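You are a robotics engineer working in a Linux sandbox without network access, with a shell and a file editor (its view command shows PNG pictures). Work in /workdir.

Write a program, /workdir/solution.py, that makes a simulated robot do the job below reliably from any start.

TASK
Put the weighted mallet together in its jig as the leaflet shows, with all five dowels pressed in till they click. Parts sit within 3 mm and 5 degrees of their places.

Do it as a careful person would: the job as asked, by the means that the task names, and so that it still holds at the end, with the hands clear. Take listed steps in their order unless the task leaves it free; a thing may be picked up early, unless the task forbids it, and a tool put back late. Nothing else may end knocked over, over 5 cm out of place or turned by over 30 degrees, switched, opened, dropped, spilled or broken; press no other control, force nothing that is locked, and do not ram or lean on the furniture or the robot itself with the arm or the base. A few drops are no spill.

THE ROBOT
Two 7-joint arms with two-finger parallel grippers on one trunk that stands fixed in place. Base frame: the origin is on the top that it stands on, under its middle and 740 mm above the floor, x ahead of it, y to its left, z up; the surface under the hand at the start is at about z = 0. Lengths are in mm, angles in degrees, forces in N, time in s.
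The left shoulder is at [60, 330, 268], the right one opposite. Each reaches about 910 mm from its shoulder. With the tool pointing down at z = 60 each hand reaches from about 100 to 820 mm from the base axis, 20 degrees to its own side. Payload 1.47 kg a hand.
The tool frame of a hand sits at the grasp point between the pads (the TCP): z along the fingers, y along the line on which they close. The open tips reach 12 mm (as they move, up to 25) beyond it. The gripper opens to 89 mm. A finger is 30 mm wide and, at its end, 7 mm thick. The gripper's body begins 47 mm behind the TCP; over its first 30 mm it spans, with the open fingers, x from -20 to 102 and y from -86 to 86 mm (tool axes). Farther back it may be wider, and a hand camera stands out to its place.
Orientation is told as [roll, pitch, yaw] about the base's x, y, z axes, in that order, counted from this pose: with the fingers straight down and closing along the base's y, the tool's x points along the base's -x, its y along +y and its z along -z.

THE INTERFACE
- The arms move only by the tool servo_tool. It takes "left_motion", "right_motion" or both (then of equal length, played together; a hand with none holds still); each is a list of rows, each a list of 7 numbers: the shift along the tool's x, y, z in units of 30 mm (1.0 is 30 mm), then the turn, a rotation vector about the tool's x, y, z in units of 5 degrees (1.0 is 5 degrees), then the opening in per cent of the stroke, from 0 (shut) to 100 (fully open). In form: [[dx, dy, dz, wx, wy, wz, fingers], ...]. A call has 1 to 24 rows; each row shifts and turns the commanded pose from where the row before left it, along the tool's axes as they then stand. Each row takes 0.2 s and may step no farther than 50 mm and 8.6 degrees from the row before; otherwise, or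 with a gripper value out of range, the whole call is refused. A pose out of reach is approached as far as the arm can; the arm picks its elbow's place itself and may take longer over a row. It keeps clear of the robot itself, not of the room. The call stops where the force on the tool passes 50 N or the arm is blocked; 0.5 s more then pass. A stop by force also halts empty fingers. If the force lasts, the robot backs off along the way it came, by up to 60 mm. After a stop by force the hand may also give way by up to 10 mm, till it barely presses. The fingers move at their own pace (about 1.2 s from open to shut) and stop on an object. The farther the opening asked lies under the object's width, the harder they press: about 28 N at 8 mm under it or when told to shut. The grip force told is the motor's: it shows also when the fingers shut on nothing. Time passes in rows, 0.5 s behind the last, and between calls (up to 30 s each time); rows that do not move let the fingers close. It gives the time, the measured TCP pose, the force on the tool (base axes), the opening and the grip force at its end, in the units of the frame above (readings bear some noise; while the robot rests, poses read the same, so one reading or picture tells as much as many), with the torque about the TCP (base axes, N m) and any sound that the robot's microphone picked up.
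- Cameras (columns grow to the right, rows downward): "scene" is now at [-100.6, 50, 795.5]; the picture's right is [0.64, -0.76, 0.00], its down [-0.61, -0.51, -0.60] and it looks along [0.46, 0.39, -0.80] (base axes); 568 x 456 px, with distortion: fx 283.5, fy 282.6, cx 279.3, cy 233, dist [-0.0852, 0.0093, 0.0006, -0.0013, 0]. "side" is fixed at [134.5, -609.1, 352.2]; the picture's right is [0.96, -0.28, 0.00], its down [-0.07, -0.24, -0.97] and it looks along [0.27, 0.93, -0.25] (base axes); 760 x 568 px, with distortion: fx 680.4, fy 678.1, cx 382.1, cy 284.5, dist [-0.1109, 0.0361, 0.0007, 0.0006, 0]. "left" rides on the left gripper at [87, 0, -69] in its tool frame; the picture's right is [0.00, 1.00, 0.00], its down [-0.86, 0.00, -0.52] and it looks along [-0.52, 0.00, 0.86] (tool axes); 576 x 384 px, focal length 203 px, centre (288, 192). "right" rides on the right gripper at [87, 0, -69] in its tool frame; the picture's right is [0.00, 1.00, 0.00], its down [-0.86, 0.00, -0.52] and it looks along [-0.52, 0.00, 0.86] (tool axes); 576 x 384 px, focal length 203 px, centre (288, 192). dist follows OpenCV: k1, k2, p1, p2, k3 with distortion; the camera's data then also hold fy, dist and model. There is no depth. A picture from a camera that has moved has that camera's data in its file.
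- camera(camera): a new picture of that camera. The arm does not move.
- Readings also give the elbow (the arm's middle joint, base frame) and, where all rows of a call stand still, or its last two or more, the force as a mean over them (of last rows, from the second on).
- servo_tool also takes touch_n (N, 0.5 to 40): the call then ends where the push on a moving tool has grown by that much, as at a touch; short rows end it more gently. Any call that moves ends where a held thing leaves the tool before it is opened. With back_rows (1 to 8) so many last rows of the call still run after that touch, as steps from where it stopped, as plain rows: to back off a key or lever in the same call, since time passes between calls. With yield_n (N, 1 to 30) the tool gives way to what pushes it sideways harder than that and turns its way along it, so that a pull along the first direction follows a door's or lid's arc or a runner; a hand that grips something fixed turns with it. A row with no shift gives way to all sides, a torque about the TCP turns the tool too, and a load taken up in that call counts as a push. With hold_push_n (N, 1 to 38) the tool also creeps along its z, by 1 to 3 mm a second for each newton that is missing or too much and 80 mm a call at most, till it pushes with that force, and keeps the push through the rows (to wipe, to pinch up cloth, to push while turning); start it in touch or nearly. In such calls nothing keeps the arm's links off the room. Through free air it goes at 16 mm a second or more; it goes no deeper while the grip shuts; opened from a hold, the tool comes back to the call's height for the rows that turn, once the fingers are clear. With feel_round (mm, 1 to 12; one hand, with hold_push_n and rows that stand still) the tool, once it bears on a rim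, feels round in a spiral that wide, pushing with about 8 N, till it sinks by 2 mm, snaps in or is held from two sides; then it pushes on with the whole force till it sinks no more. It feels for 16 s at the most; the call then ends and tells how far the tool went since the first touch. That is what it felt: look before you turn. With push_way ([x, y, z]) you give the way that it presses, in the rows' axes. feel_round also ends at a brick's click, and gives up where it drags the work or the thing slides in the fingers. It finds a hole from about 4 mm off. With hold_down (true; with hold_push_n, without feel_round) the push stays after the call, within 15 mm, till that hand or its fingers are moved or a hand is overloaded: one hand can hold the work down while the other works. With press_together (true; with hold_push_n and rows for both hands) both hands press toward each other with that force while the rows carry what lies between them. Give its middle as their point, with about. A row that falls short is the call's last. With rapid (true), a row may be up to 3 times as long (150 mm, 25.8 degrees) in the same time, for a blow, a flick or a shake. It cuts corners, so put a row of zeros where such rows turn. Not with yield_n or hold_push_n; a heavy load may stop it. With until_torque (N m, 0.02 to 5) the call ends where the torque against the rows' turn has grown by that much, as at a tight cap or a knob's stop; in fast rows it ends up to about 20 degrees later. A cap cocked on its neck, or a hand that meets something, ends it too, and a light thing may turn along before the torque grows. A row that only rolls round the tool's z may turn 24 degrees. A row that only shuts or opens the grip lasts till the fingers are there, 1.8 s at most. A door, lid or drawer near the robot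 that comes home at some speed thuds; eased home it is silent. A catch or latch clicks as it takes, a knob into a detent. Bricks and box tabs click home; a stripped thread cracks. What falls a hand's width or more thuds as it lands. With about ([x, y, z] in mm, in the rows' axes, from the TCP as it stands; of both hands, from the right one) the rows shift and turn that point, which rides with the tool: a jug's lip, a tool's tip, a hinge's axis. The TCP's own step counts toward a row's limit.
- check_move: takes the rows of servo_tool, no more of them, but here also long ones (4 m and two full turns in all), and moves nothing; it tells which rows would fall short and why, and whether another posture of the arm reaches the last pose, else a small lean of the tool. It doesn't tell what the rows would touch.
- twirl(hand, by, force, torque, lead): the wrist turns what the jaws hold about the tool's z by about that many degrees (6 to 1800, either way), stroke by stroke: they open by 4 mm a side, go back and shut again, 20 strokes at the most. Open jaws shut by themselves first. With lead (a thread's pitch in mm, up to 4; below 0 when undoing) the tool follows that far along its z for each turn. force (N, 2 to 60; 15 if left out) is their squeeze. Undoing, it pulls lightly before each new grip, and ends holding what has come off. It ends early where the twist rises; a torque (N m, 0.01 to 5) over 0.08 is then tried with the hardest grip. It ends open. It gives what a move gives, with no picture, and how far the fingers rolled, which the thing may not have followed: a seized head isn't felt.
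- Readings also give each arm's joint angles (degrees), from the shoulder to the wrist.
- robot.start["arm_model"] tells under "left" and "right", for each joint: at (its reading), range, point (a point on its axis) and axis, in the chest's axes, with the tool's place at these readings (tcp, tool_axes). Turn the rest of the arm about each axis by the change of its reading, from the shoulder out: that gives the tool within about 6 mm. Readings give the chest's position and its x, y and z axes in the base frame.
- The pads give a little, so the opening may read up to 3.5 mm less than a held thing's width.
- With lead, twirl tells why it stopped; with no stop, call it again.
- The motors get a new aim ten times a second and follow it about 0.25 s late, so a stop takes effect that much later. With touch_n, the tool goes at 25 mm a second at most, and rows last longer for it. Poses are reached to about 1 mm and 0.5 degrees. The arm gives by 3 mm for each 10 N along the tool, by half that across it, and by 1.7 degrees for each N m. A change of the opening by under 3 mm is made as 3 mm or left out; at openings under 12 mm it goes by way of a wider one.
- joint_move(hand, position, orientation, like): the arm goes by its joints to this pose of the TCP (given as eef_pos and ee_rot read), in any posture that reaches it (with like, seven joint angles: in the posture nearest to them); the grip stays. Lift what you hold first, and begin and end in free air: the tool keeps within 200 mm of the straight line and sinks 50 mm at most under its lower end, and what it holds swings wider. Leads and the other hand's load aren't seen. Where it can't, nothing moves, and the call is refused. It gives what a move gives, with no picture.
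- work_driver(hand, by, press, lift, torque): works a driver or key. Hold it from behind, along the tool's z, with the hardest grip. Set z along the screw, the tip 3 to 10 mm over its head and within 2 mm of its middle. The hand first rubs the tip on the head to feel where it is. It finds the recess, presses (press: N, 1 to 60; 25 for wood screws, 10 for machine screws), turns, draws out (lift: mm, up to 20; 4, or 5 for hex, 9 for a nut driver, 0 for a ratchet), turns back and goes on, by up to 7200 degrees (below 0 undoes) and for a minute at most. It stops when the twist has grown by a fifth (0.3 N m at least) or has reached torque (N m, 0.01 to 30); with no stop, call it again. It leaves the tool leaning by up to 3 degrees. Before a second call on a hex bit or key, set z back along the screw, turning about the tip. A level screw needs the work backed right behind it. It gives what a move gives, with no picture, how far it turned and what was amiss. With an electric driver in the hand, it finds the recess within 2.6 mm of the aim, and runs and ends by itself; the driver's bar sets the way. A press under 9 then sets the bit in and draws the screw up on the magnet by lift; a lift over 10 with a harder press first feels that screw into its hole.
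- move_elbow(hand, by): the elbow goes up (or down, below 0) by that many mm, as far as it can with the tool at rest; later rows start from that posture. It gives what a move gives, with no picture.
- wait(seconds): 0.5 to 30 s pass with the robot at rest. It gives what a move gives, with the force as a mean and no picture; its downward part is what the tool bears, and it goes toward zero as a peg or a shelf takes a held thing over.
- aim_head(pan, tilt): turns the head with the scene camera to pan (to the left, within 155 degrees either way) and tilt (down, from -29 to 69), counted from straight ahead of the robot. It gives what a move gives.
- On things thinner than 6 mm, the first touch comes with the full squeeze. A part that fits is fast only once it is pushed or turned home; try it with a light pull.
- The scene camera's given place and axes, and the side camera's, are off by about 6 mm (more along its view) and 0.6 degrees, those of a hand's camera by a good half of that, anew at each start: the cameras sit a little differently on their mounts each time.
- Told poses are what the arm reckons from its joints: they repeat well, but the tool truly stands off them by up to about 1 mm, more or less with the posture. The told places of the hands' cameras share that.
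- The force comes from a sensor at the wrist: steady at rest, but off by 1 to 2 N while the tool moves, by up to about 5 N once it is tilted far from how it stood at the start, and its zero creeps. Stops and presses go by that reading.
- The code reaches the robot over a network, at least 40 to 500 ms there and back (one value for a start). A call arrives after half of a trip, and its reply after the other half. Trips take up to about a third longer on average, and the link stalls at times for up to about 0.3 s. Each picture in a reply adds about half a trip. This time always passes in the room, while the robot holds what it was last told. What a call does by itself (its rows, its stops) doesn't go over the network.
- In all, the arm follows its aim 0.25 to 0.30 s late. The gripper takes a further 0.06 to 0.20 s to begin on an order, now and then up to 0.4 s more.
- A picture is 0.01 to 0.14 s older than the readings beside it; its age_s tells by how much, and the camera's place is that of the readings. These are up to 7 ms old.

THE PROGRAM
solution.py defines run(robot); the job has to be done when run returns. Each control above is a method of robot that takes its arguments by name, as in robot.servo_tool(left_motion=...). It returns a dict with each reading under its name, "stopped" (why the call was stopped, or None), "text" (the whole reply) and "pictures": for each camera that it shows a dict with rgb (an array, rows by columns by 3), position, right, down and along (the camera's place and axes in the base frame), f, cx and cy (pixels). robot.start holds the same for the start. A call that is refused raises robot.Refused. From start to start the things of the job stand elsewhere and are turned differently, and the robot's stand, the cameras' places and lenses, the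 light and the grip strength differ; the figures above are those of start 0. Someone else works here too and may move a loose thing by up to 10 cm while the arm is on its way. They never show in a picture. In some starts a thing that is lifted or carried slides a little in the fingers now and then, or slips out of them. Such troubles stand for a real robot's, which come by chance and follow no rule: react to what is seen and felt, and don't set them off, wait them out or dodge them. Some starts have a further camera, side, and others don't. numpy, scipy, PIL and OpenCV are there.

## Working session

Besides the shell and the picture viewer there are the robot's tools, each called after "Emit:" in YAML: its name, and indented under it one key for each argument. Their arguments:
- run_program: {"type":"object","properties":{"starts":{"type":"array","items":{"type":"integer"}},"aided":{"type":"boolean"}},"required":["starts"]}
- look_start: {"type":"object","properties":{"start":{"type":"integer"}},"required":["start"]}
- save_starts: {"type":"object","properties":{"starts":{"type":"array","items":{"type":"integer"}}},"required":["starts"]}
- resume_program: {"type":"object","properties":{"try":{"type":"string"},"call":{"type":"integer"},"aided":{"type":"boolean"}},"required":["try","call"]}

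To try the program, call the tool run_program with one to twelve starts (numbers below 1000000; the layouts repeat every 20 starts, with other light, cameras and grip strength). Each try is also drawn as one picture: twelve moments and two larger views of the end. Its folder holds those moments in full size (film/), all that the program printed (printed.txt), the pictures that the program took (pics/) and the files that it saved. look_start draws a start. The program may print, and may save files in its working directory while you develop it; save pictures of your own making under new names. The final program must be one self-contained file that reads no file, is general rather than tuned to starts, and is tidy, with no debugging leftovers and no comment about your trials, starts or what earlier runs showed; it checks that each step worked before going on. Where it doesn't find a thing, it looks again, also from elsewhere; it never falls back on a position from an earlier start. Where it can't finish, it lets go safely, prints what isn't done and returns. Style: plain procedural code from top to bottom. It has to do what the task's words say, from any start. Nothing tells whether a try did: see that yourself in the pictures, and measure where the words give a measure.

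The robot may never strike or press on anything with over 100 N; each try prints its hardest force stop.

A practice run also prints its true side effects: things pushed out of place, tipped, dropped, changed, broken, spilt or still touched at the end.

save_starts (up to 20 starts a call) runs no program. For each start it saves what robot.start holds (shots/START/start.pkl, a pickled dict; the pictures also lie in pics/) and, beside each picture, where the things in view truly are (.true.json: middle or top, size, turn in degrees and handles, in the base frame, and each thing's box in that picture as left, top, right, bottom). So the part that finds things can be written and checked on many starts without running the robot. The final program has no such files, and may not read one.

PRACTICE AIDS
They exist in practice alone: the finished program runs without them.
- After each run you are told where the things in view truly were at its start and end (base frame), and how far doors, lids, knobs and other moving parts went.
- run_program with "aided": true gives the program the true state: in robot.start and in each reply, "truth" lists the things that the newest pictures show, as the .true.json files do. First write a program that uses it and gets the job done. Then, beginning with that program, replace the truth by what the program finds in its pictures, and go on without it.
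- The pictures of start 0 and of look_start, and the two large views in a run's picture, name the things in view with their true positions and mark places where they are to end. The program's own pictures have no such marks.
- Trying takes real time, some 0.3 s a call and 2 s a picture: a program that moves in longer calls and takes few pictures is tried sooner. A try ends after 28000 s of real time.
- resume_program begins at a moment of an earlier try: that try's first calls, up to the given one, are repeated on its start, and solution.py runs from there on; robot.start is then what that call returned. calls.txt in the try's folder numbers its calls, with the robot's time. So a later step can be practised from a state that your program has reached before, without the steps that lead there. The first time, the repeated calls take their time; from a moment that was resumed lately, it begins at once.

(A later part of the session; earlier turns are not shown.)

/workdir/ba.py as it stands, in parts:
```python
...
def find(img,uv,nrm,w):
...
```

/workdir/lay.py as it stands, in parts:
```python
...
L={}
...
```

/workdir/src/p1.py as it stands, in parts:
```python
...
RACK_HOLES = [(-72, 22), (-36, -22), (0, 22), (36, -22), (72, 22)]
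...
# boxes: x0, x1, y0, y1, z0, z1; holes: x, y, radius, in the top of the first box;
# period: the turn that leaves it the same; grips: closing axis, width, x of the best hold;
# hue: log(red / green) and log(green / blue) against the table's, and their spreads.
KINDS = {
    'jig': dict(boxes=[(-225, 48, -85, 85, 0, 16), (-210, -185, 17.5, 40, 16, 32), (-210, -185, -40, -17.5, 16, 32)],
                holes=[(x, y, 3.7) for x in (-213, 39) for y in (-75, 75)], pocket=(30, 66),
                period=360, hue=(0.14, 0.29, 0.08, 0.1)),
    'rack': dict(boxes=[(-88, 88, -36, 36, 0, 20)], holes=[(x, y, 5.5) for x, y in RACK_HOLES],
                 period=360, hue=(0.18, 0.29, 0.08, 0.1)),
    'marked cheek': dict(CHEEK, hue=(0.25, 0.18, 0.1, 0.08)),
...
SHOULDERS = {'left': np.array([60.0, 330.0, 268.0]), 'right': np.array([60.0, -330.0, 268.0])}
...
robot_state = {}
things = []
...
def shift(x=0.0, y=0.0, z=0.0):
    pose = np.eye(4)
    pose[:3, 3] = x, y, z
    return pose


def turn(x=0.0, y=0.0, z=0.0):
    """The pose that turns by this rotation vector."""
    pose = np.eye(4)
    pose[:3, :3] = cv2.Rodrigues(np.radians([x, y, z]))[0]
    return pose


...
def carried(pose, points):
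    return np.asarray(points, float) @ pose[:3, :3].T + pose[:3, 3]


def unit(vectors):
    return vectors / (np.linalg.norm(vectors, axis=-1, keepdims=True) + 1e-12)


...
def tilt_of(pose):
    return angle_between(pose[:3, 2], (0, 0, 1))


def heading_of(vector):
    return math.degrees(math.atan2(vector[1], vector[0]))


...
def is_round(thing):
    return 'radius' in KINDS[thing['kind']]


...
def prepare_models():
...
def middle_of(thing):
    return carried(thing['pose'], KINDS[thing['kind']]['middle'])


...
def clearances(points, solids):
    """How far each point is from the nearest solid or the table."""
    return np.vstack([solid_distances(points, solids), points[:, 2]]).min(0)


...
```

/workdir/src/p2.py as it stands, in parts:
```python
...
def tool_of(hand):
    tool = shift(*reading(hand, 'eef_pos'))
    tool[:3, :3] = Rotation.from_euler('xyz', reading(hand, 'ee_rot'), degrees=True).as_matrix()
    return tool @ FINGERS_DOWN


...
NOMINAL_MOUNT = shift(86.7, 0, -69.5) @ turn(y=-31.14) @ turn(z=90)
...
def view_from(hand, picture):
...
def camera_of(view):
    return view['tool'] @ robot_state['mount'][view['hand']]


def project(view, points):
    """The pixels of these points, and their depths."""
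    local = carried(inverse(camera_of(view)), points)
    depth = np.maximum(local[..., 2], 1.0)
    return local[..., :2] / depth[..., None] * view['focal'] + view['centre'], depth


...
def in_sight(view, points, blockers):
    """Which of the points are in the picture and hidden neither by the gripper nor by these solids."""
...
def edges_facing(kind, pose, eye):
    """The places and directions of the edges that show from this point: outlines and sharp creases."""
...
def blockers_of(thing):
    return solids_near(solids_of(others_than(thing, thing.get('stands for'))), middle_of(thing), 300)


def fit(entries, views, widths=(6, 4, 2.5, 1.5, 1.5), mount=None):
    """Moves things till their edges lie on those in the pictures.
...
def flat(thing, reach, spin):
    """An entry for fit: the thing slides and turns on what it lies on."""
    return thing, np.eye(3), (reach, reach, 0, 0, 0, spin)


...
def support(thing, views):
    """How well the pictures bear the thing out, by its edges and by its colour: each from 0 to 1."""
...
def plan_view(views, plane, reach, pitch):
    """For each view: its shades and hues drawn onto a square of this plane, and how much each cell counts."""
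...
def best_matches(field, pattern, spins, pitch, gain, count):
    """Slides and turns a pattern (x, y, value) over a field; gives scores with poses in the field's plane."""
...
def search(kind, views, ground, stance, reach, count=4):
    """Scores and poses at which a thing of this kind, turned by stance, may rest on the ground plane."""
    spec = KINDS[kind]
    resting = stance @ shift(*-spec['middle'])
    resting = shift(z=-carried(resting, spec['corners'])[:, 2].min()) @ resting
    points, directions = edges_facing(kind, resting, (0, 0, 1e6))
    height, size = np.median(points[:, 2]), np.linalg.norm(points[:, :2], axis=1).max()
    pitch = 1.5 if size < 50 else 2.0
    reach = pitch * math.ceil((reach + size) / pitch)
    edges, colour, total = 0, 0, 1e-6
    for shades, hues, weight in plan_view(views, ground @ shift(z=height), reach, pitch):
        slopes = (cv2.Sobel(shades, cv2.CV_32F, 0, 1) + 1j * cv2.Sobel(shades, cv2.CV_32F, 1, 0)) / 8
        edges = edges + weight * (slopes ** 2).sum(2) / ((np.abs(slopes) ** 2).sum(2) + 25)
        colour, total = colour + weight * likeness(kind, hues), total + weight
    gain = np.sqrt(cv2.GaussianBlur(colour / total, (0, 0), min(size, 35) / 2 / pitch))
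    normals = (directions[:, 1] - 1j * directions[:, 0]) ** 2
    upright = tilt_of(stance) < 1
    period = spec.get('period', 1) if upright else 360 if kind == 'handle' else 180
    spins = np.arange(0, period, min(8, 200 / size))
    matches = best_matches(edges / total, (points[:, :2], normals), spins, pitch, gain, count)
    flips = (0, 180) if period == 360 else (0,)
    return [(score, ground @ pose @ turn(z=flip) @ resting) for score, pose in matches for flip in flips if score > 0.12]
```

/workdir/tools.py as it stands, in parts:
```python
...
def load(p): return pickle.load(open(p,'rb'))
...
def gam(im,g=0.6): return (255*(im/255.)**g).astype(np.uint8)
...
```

View /workdir/v/a.png

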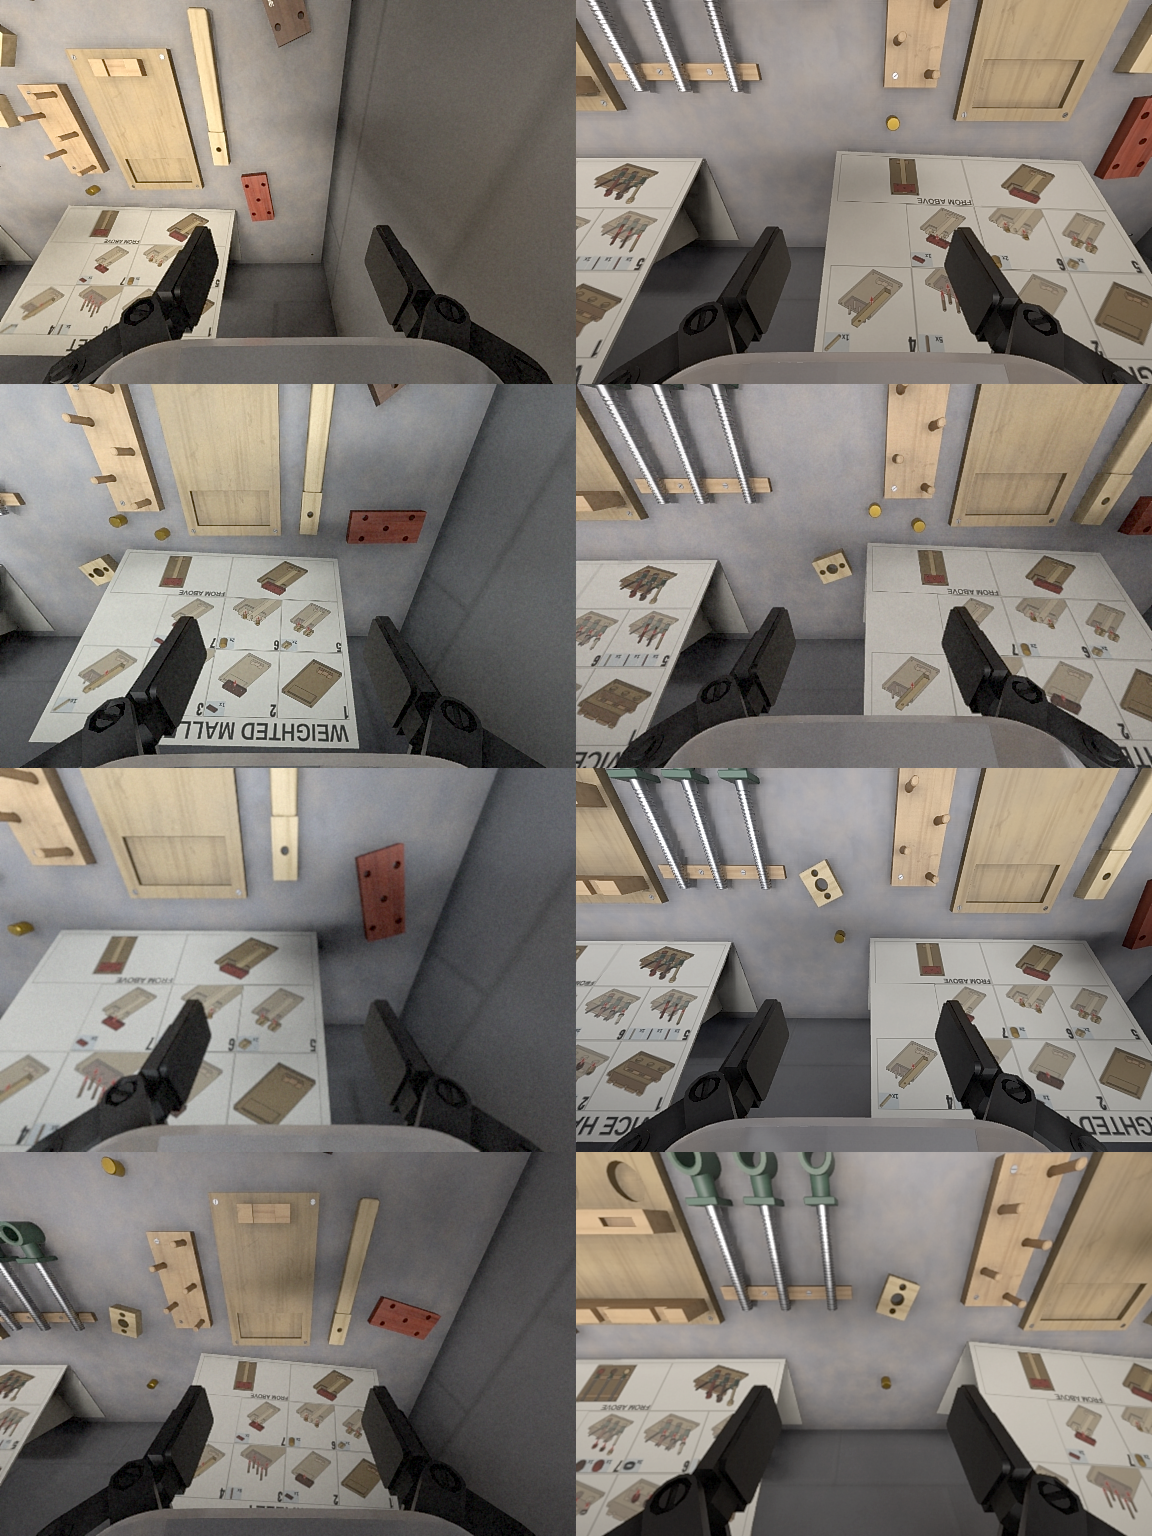

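```bash
cd /workdir; python - <<'E'
import re
p=open('src/p1.py').read()
p=p.replace("""'jig': dict(boxes=[(-225, 48, -85, 85, 0, 16), (-210, -185, 17.5, 40, 16, 32), (-210, -185, -40, -17.5, 16, 32)],
                holes=[(x, y, 3.7) for x in (-213, 39) for y in (-75, 75)], pocket=(30, 66),
                period=360, hue""","""'jig': dict(boxes=[(-225, 48, -85, 85, 0, 16), (-210, -185, 17.5, 40, 16, 32), (-210, -185, -40, -17.5, 16, 32)],
                holes=[(x, y, 3.7) for x in (-213, 39) for y in (-75, 75)], pocket=(30, 66),
                turns=(-15, 15), hue""")
p=p.replace("""for x, y in RACK_HOLES],
                 period=360, hue""","""for x, y in RACK_HOLES],
                 turns=(-15, 15), hue""")
p=p.replace("# period: the turn that leaves it the same; grips:","# period: the turn that leaves it the same; turns: how a fixture may stand; grips:")
open('src/p1.py','w').write(p)
p=open('src/p2.py').read()
p=p.replace("""    upright = tilt_of(stance) < 1
    period = spec.get('period', 1) if upright else 360 if kind == 'handle' else 180
    spins = np.arange(0, period, min(8, 200 / size))
    matches = best_matches(edges / total, (points[:, :2], normals), spins, pitch, gain, count)
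    flips = (0, 180) if period == 360 else (0,)
""","""    turns = spec.get('turns', (0, 1 if 'radius' in spec and tilt_of(stance) < 1 else 180))
    spins = np.arange(*turns, min(8, 200 / size))
    matches = best_matches(edges / total, (points[:, :2], normals), spins, pitch, gain, count)
    flips = (0, 180) if spec.get('period') == 360 else (0,)
""")
open('src/p2.py','w').write(p)
E
cat > src/p3.py <<'E'


# ---------------------------------------------------------------- Finding things

def begin(robot):
    robot_state.update({'robot': robot, 'reading': robot.start, 'heard': '', 'hand points': {}})
    robot_state.update({name: {} for name in ('model', 'aim', 'opening', 'load', 'mount', 'grey')})
    things[:] = [dict(kind='trunk', pose=shift())]
    for hand, shoulder in SHOULDERS.items():
        model = {name: np.array(robot.start['arm_model'][hand][name], float)
                 for name in ('at', 'range', 'point', 'axis', 'tcp', 'tool_axes')}
        robot_state['model'][hand] = dict(model, axis=unit(model['axis']))
        robot_state['aim'][hand] = tool_of(hand)
        robot_state['opening'][hand] = 100.0
        robot_state['mount'][hand] = NOMINAL_MOUNT
        things.append(dict(kind='column', pose=shift(*shoulder[:2])))
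    prepare_models()


def overlap(thing):
    """How deep the thing would stick in the table or in what else is known to be there."""
    points = carried(thing['pose'], KINDS[thing['kind']]['corners'] if is_round(thing) else KINDS[thing['kind']]['skin'])
    points = np.vstack([points, (points + middle_of(thing)) / 2, middle_of(thing)])
    return -clearances(points, blockers_of(thing)).min()


def score_of(thing, views):
    edges, colour = support(thing, views)
    return edges * min(1.0, colour / 0.5)


def best_find(kind, views, ground, reach, count=4):
    """The score and pose of the likeliest upright thing of this kind on the ground plane."""
    finds = [(0.0, None)]
    for _, pose in search(kind, views, ground, shift(), reach, count):
        thing = dict(kind=kind, pose=pose)
        if overlap(thing) < 9:
            fit([flat(thing, 5, 5)], views)
            finds.append((score_of(thing, views) * (overlap(thing) < 6), thing['pose']))
    return max(finds, key=lambda find: find[0])


def straight_edges(views, plane, reach, length, spin, count):
    """Scores and poses of straight lines along the plane's y, beyond which it gets brighter along x."""
    steps, total = 0, 1e-6
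    for _, hues, weight in plan_view(views, plane, reach, 3.0):
        slope = cv2.Sobel(cv2.GaussianBlur(hues[..., 2], (0, 0), 1.0), cv2.CV_32F, 0, 1) / 8
        steps, total = steps + weight * np.tanh(slope / 0.03), total + weight
    along = np.arange(-length / 2, length / 2, 3.0)
    pattern = np.c_[0 * along, along], np.ones(len(along))
    matches = best_matches(steps / total, pattern, np.arange(-spin, spin + 0.1, 1.0), 3.0, 1.0, count)
    return [(score, plane @ pose) for score, pose in matches]
E
cat > dev.py <<'E'
"""offline harness: exec the sources"""
import pickle, json, time, sys
src=''.join(open(f'/workdir/src/{p}.py').read() for p in ('p1','p2','p3','p4') if __import__('os').path.exists(f'/workdir/src/{p}.py'))
exec(compile(src,'sol','exec'))
from tools import load, sheet, gam
from lay import L
class Mock:
    class Refused(Exception): pass
    def __init__(s,start): s.start=start
def true_jig(s):
    d=[i[1] for i in L[s%20] if i[0]=='dowel']
    kx=380 if min(abs(np.array([p[0] for p in d])[:,None]-np.array([308,344,380,416,452])).min(1))<2 else 330
    p=d[0];i=round((p[0]-kx+72)/36);ky=p[1]-(22 if i%2==0 else -22)
    return np.array([kx+85,ky+160.])
def draw(view,rgb,ths,scale=2,g=0.7):
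    im=cv2.resize(gam(np.asarray(rgb),g),None,fx=scale,fy=scale,interpolation=cv2.INTER_CUBIC)
    for t in ths:
        if 'edges' in KINDS[t['kind']]:
            pts,_=edges_facing(t['kind'],t['pose'],camera_of(view)[:3,3])
            if not len(pts): continue
            pts=pts[in_sight(view,pts,blockers_of(t))]
        elif t['kind'] in('leaflet','wall'):
            b=KINDS[t['kind']]['boxes'][0]
            pts=carried(t['pose'],[(0,y,0) for y in range(-210,211,10)]+[(0,y,z) for y in (-210,210) for z in range(0,330,10)] if t['kind']=='leaflet' else [(x,0,0) for x in range(-400,400,10)])
        else: continue
        px,d=project(view,pts)
        for p in px[d>30]: cv2.circle(im,tuple(int(v) for v in np.clip(np.round(((p+0.5)*scale-0.5)*16),-1e6,1e6)),16,(0,0,255) if t['kind']!='dowel' else (255,0,255),-1,cv2.LINE_AA,4)
    return im
E
cat > t1.py <<'E'
from dev import *
for s in range(20):
    st=load(f'shots/{s}/start.pkl'); begin(Mock(st)); t0=time.time()
    views=[view_from(h,st['pictures'][h]) for h in SHOULDERS]
    J=true_jig(s)
    sc,p=best_find('jig',views,shift(400,200),300)
    things.append(dict(kind='jig',pose=p))
    sc2,p2=best_find('rack',views,p@shift(-85,0),250)
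    things.append(dict(kind='rack',pose=p2))
    print(s,J,'jig %.2f'%sc,np.round(p[:2,3]-J,1),'%.1f'%heading_of(p[:3,0]),'rack %.2f'%sc2,np.round(p2[:2,3]-J-(-85,-160),1),'%.1f'%heading_of(p2[:3,0]),'t %.1f'%(time.time()-t0), st['chest position'])
    w=straight_edges(views,p@shift(0,400)@turn(z=-90),249,400,2,3)
    print('   wall',[(round(float(a),2),np.round(b[:2,3]-J).tolist(),round(heading_of(b[:3,0]))) for a,b in w])
    w=straight_edges(views,p@shift(100,-250),600,420,9,6)
    print('   leaf',[(round(float(a),2),np.round(b[:2,3]-J).tolist(),round(heading_of(b[:3,0]))) for a,b in w], [(np.round(np.array(i[1][:2])-J).tolist(),i[3]) for i in L[s] if i[0]=='leaflet'])
E
python t1.py
```

```text
0 [465. 250.] jig 0.73 [-1.   2.1] -0.1 rack 0.54 [-1.2  3.4] -0.3 t 2.0 [0.1, 0.1, 267.9]
   wall [(1.0, [-48.0, 390.0], -90), (0.77, [-39.0, 438.0], -90), (0.65, [-94.0, 156.0], -90)]
   leaf [(0.97, [111.0, -59.0], -3), (0.72, [117.0, 49.0], -4), (0.53, [350.0, -465.0], 3), (0.51, [129.0, 172.0], -6), (0.48, [116.0, -716.0], 2), (0.46, [371.0, -522.0], 8)] [([204.0, -63.0], -92.0)]
1 [465. 150.] jig 0.57 [-4.   1.2] 0.4 rack 0.59 [-0.   0.9] 0.4 t 1.0 [-0.0, 0.0, 268.0]
   wall [(1.0, [-13.0, 389.0], -90), (1.0, [-16.0, 389.0], -90), (0.48, [136.0, 558.0], -91)]
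   leaf [(0.99, [112.0, -83.0], 3), (0.81, [119.0, -716.0], 0), (0.79, [19.0, -597.0], 0), (0.71, [-31.0, 144.0], 6), (0.71, [376.0, -510.0], 9), (0.69, [379.0, -531.0], 9)] [([204.0, -77.0], -87.0)]
2 [465. 350.] jig 0.69 [-0.1 -1.1] -0.3 rack 0.68 [-0.3 -0.7] -0.2 t 1.0 [-0.1, 0.1, 268.1]
   wall [(1.0, [-1.0, 381.0], -90), (0.74, [26.0, 507.0], -90), (0.74, [-4.0, 504.0], -90)]
   leaf [(1.0, [106.0, 81.0], -4), (0.87, [16.0, -641.0], 0), (0.82, [359.0, -487.0], 3), (0.8, [118.0, -717.0], 0), (0.75, [356.0, -313.0], -1), (0.68, [361.0, -625.0], 3)] [([198.0, 70.0], -94.0)]
3 [415. 400.] jig 0.63 [-0.5  3. ] -0.1 rack 0.47 [-1.2  2. ] -0.2 t 0.9 [-0.1, 0.0, 268.0]
   wall [(1.0, [18.0, 397.0], -90), (0.69, [-90.0, 175.0], -92), (0.66, [-36.0, 169.0], -92)]
   leaf [(1.0, [112.0, 32.0], 0), (0.79, [113.0, -709.0], 1), (0.78, [345.0, -425.0], 2), (0.77, [475.0, 145.0], 0), (0.67, [37.0, 68.0], 0), (0.64, [478.0, 76.0], 1)] [([205.0, 22.0], -90.0)]
4 [465. 150.] jig 0.47 [-0.1 -0.1] 2.1 rack 0.32 [ 2.8 -4.3] 3.4 t 1.0 [-0.1, 0.1, 267.9]
   wall [(0.89, [34.0, 386.0], -90), (0.88, [-23.0, 390.0], -88), (0.88, [-8.0, 391.0], -88)]
   leaf [(0.99, [97.0, -13.0], -2), (0.72, [33.0, 120.0], 2), (0.53, [357.0, -462.0], 2), (0.5, [9.0, 272.0], -1), (0.5, [-5.0, 155.0], -5), (0.49, [524.0, 72.0], -2)] [([191.0, -17.0], -92.0)]
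5 [415. 100.] jig 0.48 [-2.7 -0.5] 0.6 rack 0.46 [ 1.  -3.8] -0.3 t 0.9 [-0.1, 0.0, 268.2]
   wall [(0.99, [44.0, 391.0], -89), (0.6, [20.0, 157.0], -90), (0.6, [2.0, 157.0], -90)]
   leaf [(0.94, [94.0, 21.0], -3), (0.91, [91.0, -13.0], -3), (0.89, [97.0, 66.0], -3), (0.83, [99.0, 108.0], -3), (0.74, [690.0, -432.0], 3), (0.69, [692.0, -345.0], -2)] [([186.0, -16.0], -93.0)]
6 [465. 350.] jig 0.48 [ 1.5 -4.1] -0.1 rack 0.49 [3.7 0.1] 0.7 t 1.0 [-0.1, -0.2, 267.9]
   wall [(1.0, [32.0, 393.0], -90), (1.0, [41.0, 393.0], -90), (0.58, [84.0, 546.0], -89)]
   leaf [(0.99, [83.0, -53.0], -3), (0.81, [115.0, -710.0], 0), (0.66, [39.0, 67.0], 0), (0.63, [13.0, -584.0], -1), (0.57, [13.0, -638.0], -2), (0.56, [31.0, -593.0], 7)] [([174.0, -66.0], -93.0)]
7 [465. 350.] jig 0.65 [1.1 3.4] 0.1 rack 0.50 [1.6 3.8] 0.1 t 1.0 [-0.1, 0.1, 268.0]
   wall [(0.96, [-48.0, 391.0], -89), (0.57, [51.0, 572.0], -89), (0.37, [-5.0, 178.0], -92)]
   leaf [(1.0, [119.0, 72.0], 2), (0.83, [21.0, -598.0], 2), (0.8, [21.0, -637.0], 1), (0.79, [123.0, -723.0], 0), (0.71, [363.0, -426.0], -1), (0.65, [15.0, -466.0], 7)] [([207.0, 64.0], -88.0)]
8 [465. 250.] jig 0.61 [-6.1  0.3] -0.1 rack 0.67 [-0.4 -0.3] 0.1 t 1.1 [0.1, -0.0, 268.0]
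   wall [(1.0, [-53.0, 394.0], -90), (0.82, [-56.0, 466.0], -90), (0.61, [-36.0, 175.0], -92)]
   leaf [(1.0, [97.0, 95.0], -4), (0.66, [116.0, -715.0], 1), (0.65, [348.0, -422.0], 0), (0.62, [351.0, -362.0], -1), (0.61, [-123.0, -372.0], -2), (0.6, [117.0, -589.0], -1)] [([190.0, 83.0], -94.0)]
9 [465. 250.] jig 0.50 [-0.4  0.8] 1.0 rack 0.55 [0.4 0.6] -0.3 t 0.9 [0.2, -0.0, 268.1]
   wall [(1.0, [-55.0, 391.0], -90), (0.78, [-56.0, 463.0], -90), (0.5, [-67.0, 205.0], -87)]
   leaf [(0.99, [110.0, 101.0], -4), (0.8, [115.0, -718.0], 0), (0.77, [356.0, -426.0], 1), (0.74, [353.0, -258.0], 0), (0.73, [354.0, -321.0], 0), (0.64, [7.0, -576.0], 0)] [([201.0, 91.0], -94.0)]
10 [465. 150.] jig 0.67 [ 2.3 -0.6] -0.1 rack 0.38 [1.6 0.3] -0.3 t 0.9 [0.1, -0.0, 268.1]
   wall [(1.0, [-45.0, 387.0], -90), (0.74, [-75.0, 475.0], -90), (0.55, [-57.0, 237.0], -92)]
   leaf [(0.74, [99.0, 76.0], 3), (0.71, [350.0, -449.0], 2), (0.65, [368.0, -638.0], 7), (0.58, [113.0, -704.0], 1), (0.56, [362.0, -542.0], 5), (0.55, [91.0, 220.0], 4)] [([193.0, 81.0], -86.0)]
11 [465. 350.] jig 0.59 [-3.8 -3. ] -0.0 rack 0.50 [2.7 2.4] -0.1 t 0.9 [-0.0, -0.2, 268.0]
   wall [(0.99, [-16.0, 388.0], -90), (0.73, [-16.0, 514.0], -90), (0.35, [14.0, 286.0], -88)]
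   leaf [(0.86, [21.0, -643.0], 0), (0.82, [120.0, -715.0], 0), (0.75, [357.0, -415.0], -1), (0.73, [108.0, 77.0], 4), (0.65, [-21.0, -367.0], 2), (0.62, [-117.0, -568.0], 3)] [([199.0, 77.0], -86.0)]
12 [465. 250.] jig 0.52 [2.2 2. ] -0.0 rack 0.32 [0.3 2.9] -0.4 t 1.3 [-0.3, 0.2, 268.0]
   wall [(1.0, [-22.0, 387.0], -90), (0.8, [-21.0, 471.0], -90), (0.41, [41.0, 219.0], -88)]
   leaf [(0.99, [105.0, 13.0], -5), (0.81, [114.0, -716.0], 0), (0.79, [93.0, -113.0], -5), (0.79, [351.0, -386.0], 0), (0.67, [87.0, -167.0], -6), (0.63, [12.0, -599.0], -2)] [([197.0, 6.0], -94.0)]
13 [415. 100.] jig 0.65 [ 0.3 -0. ] 0.1 rack 0.51 [0.5 0.1] 0.4 t 1.0 [0.1, 0.0, 267.9]
   wall [(0.84, [59.0, 388.0], -90), (0.84, [101.0, 388.0], -90), (0.84, [53.0, 388.0], -90)]
   leaf [(0.98, [109.0, -16.0], -1), (0.74, [112.0, 128.0], -2), (0.68, [114.0, -715.0], 0), (0.62, [-121.0, -376.0], -2), (0.6, [117.0, -592.0], -1), (0.56, [-124.0, -466.0], -2)] [([200.0, -18.0], -90.0)]
14 [465. 200.] jig 0.41 [-1.5  3.5] 1.7 rack 0.50 [-1.7 -2.5] -0.1 t 1.1 [0.0, 0.2, 268.0]
   wall [(1.0, [5.0, 392.0], -90), (0.5, [23.0, 197.0], -86), (0.49, [130.0, 555.0], -88)]
   leaf [(1.0, [120.0, -12.0], 1), (0.8, [113.0, -717.0], 0), (0.74, [19.0, -573.0], 1), (0.67, [-23.0, -370.0], 2), (0.66, [354.0, -419.0], 1), (0.66, [-24.0, -337.0], 2)] [([213.0, -11.0], -89.0)]
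15 [415. 100.] jig 0.52 [-0.5 -5.1] -0.2 rack 0.67 [-3.3 -1.2] 0.3 t 1.0 [-0.2, -0.0, 268.1]
   wall [(0.87, [55.0, 389.0], -90), (0.87, [106.0, 389.0], -90), (0.87, [103.0, 389.0], -90)]
   leaf [(0.99, [109.0, 15.0], 1), (0.7, [112.0, -711.0], 1), (0.6, [113.0, -588.0], -1), (0.56, [-100.0, -444.0], 1), (0.54, [-8.0, 144.0], -5), (0.52, [-5.0, 171.0], -6)] [([204.0, 17.0], -89.0)]
16 [465. 150.] jig 0.58 [-3.7 -3.4] -0.0 rack 0.55 [ 1.5 -1.4] -0.2 t 1.0 [-0.0, 0.0, 268.1]
   wall [(0.96, [2.0, 385.0], -91), (0.79, [2.0, 451.0], -90), (0.44, [-76.0, 169.0], -92)]
   leaf [(1.0, [111.0, -67.0], 2), (0.63, [117.0, -712.0], 1), (0.57, [-120.0, -370.0], -2), (0.55, [21.0, -535.0], 6), (0.55, [24.0, -562.0], 6), (0.54, [21.0, -514.0], 7)] [([208.0, -63.0], -88.0)]
17 [465. 100.] jig 0.64 [2.4 1.8] 0.2 rack 0.42 [-1.  -0.8] -0.2 t 1.0 [0.2, 0.0, 268.1]
   wall [(1.0, [-47.0, 393.0], -90), (0.75, [-47.0, 504.0], -90), (0.44, [-19.0, 234.0], -88)]
   leaf [(0.99, [117.0, 34.0], 0), (0.81, [122.0, -710.0], 0), (0.8, [23.0, -614.0], 0), (0.75, [356.0, -439.0], 2), (0.74, [356.0, -496.0], 1), (0.74, [356.0, -469.0], 1)] [([207.0, 31.0], -90.0)]
18 [465. 100.] jig 0.61 [2.9 1.4] 0.1 rack 0.41 [-4.2  4. ] 0.2 t 1.0 [-0.2, -0.1, 268.1]
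   wall [(1.0, [-46.0, 392.0], -90), (0.66, [-69.0, 173.0], -92), (0.65, [53.0, 548.0], -90)]
   leaf [(0.98, [103.0, 55.0], -7), (0.85, [356.0, -395.0], 0), (0.84, [356.0, -422.0], 0), (0.82, [116.0, -713.0], 0), (0.81, [14.0, -597.0], -1), (0.77, [368.0, -503.0], 6)] [([194.0, 34.0], -96.0)]
19 [465. 200.] jig 0.56 [-1.6 -3.1] -0.2 rack 0.44 [-0.1 -3.2] -0.1 t 1.2 [-0.0, -0.1, 268.0]
   wall [(1.0, [42.0, 388.0], -89), (0.8, [36.0, 451.0], -90), (0.52, [41.0, 286.0], -90)]
   leaf [(0.99, [89.0, -46.0], -7), (0.65, [-125.0, -385.0], 0), (0.61, [123.0, -728.0], 1), (0.61, [51.0, 137.0], -5), (0.53, [123.0, -596.0], -1), (0.52, [16.0, -481.0], 3)] [([182.0, -55.0], -97.0)]
```

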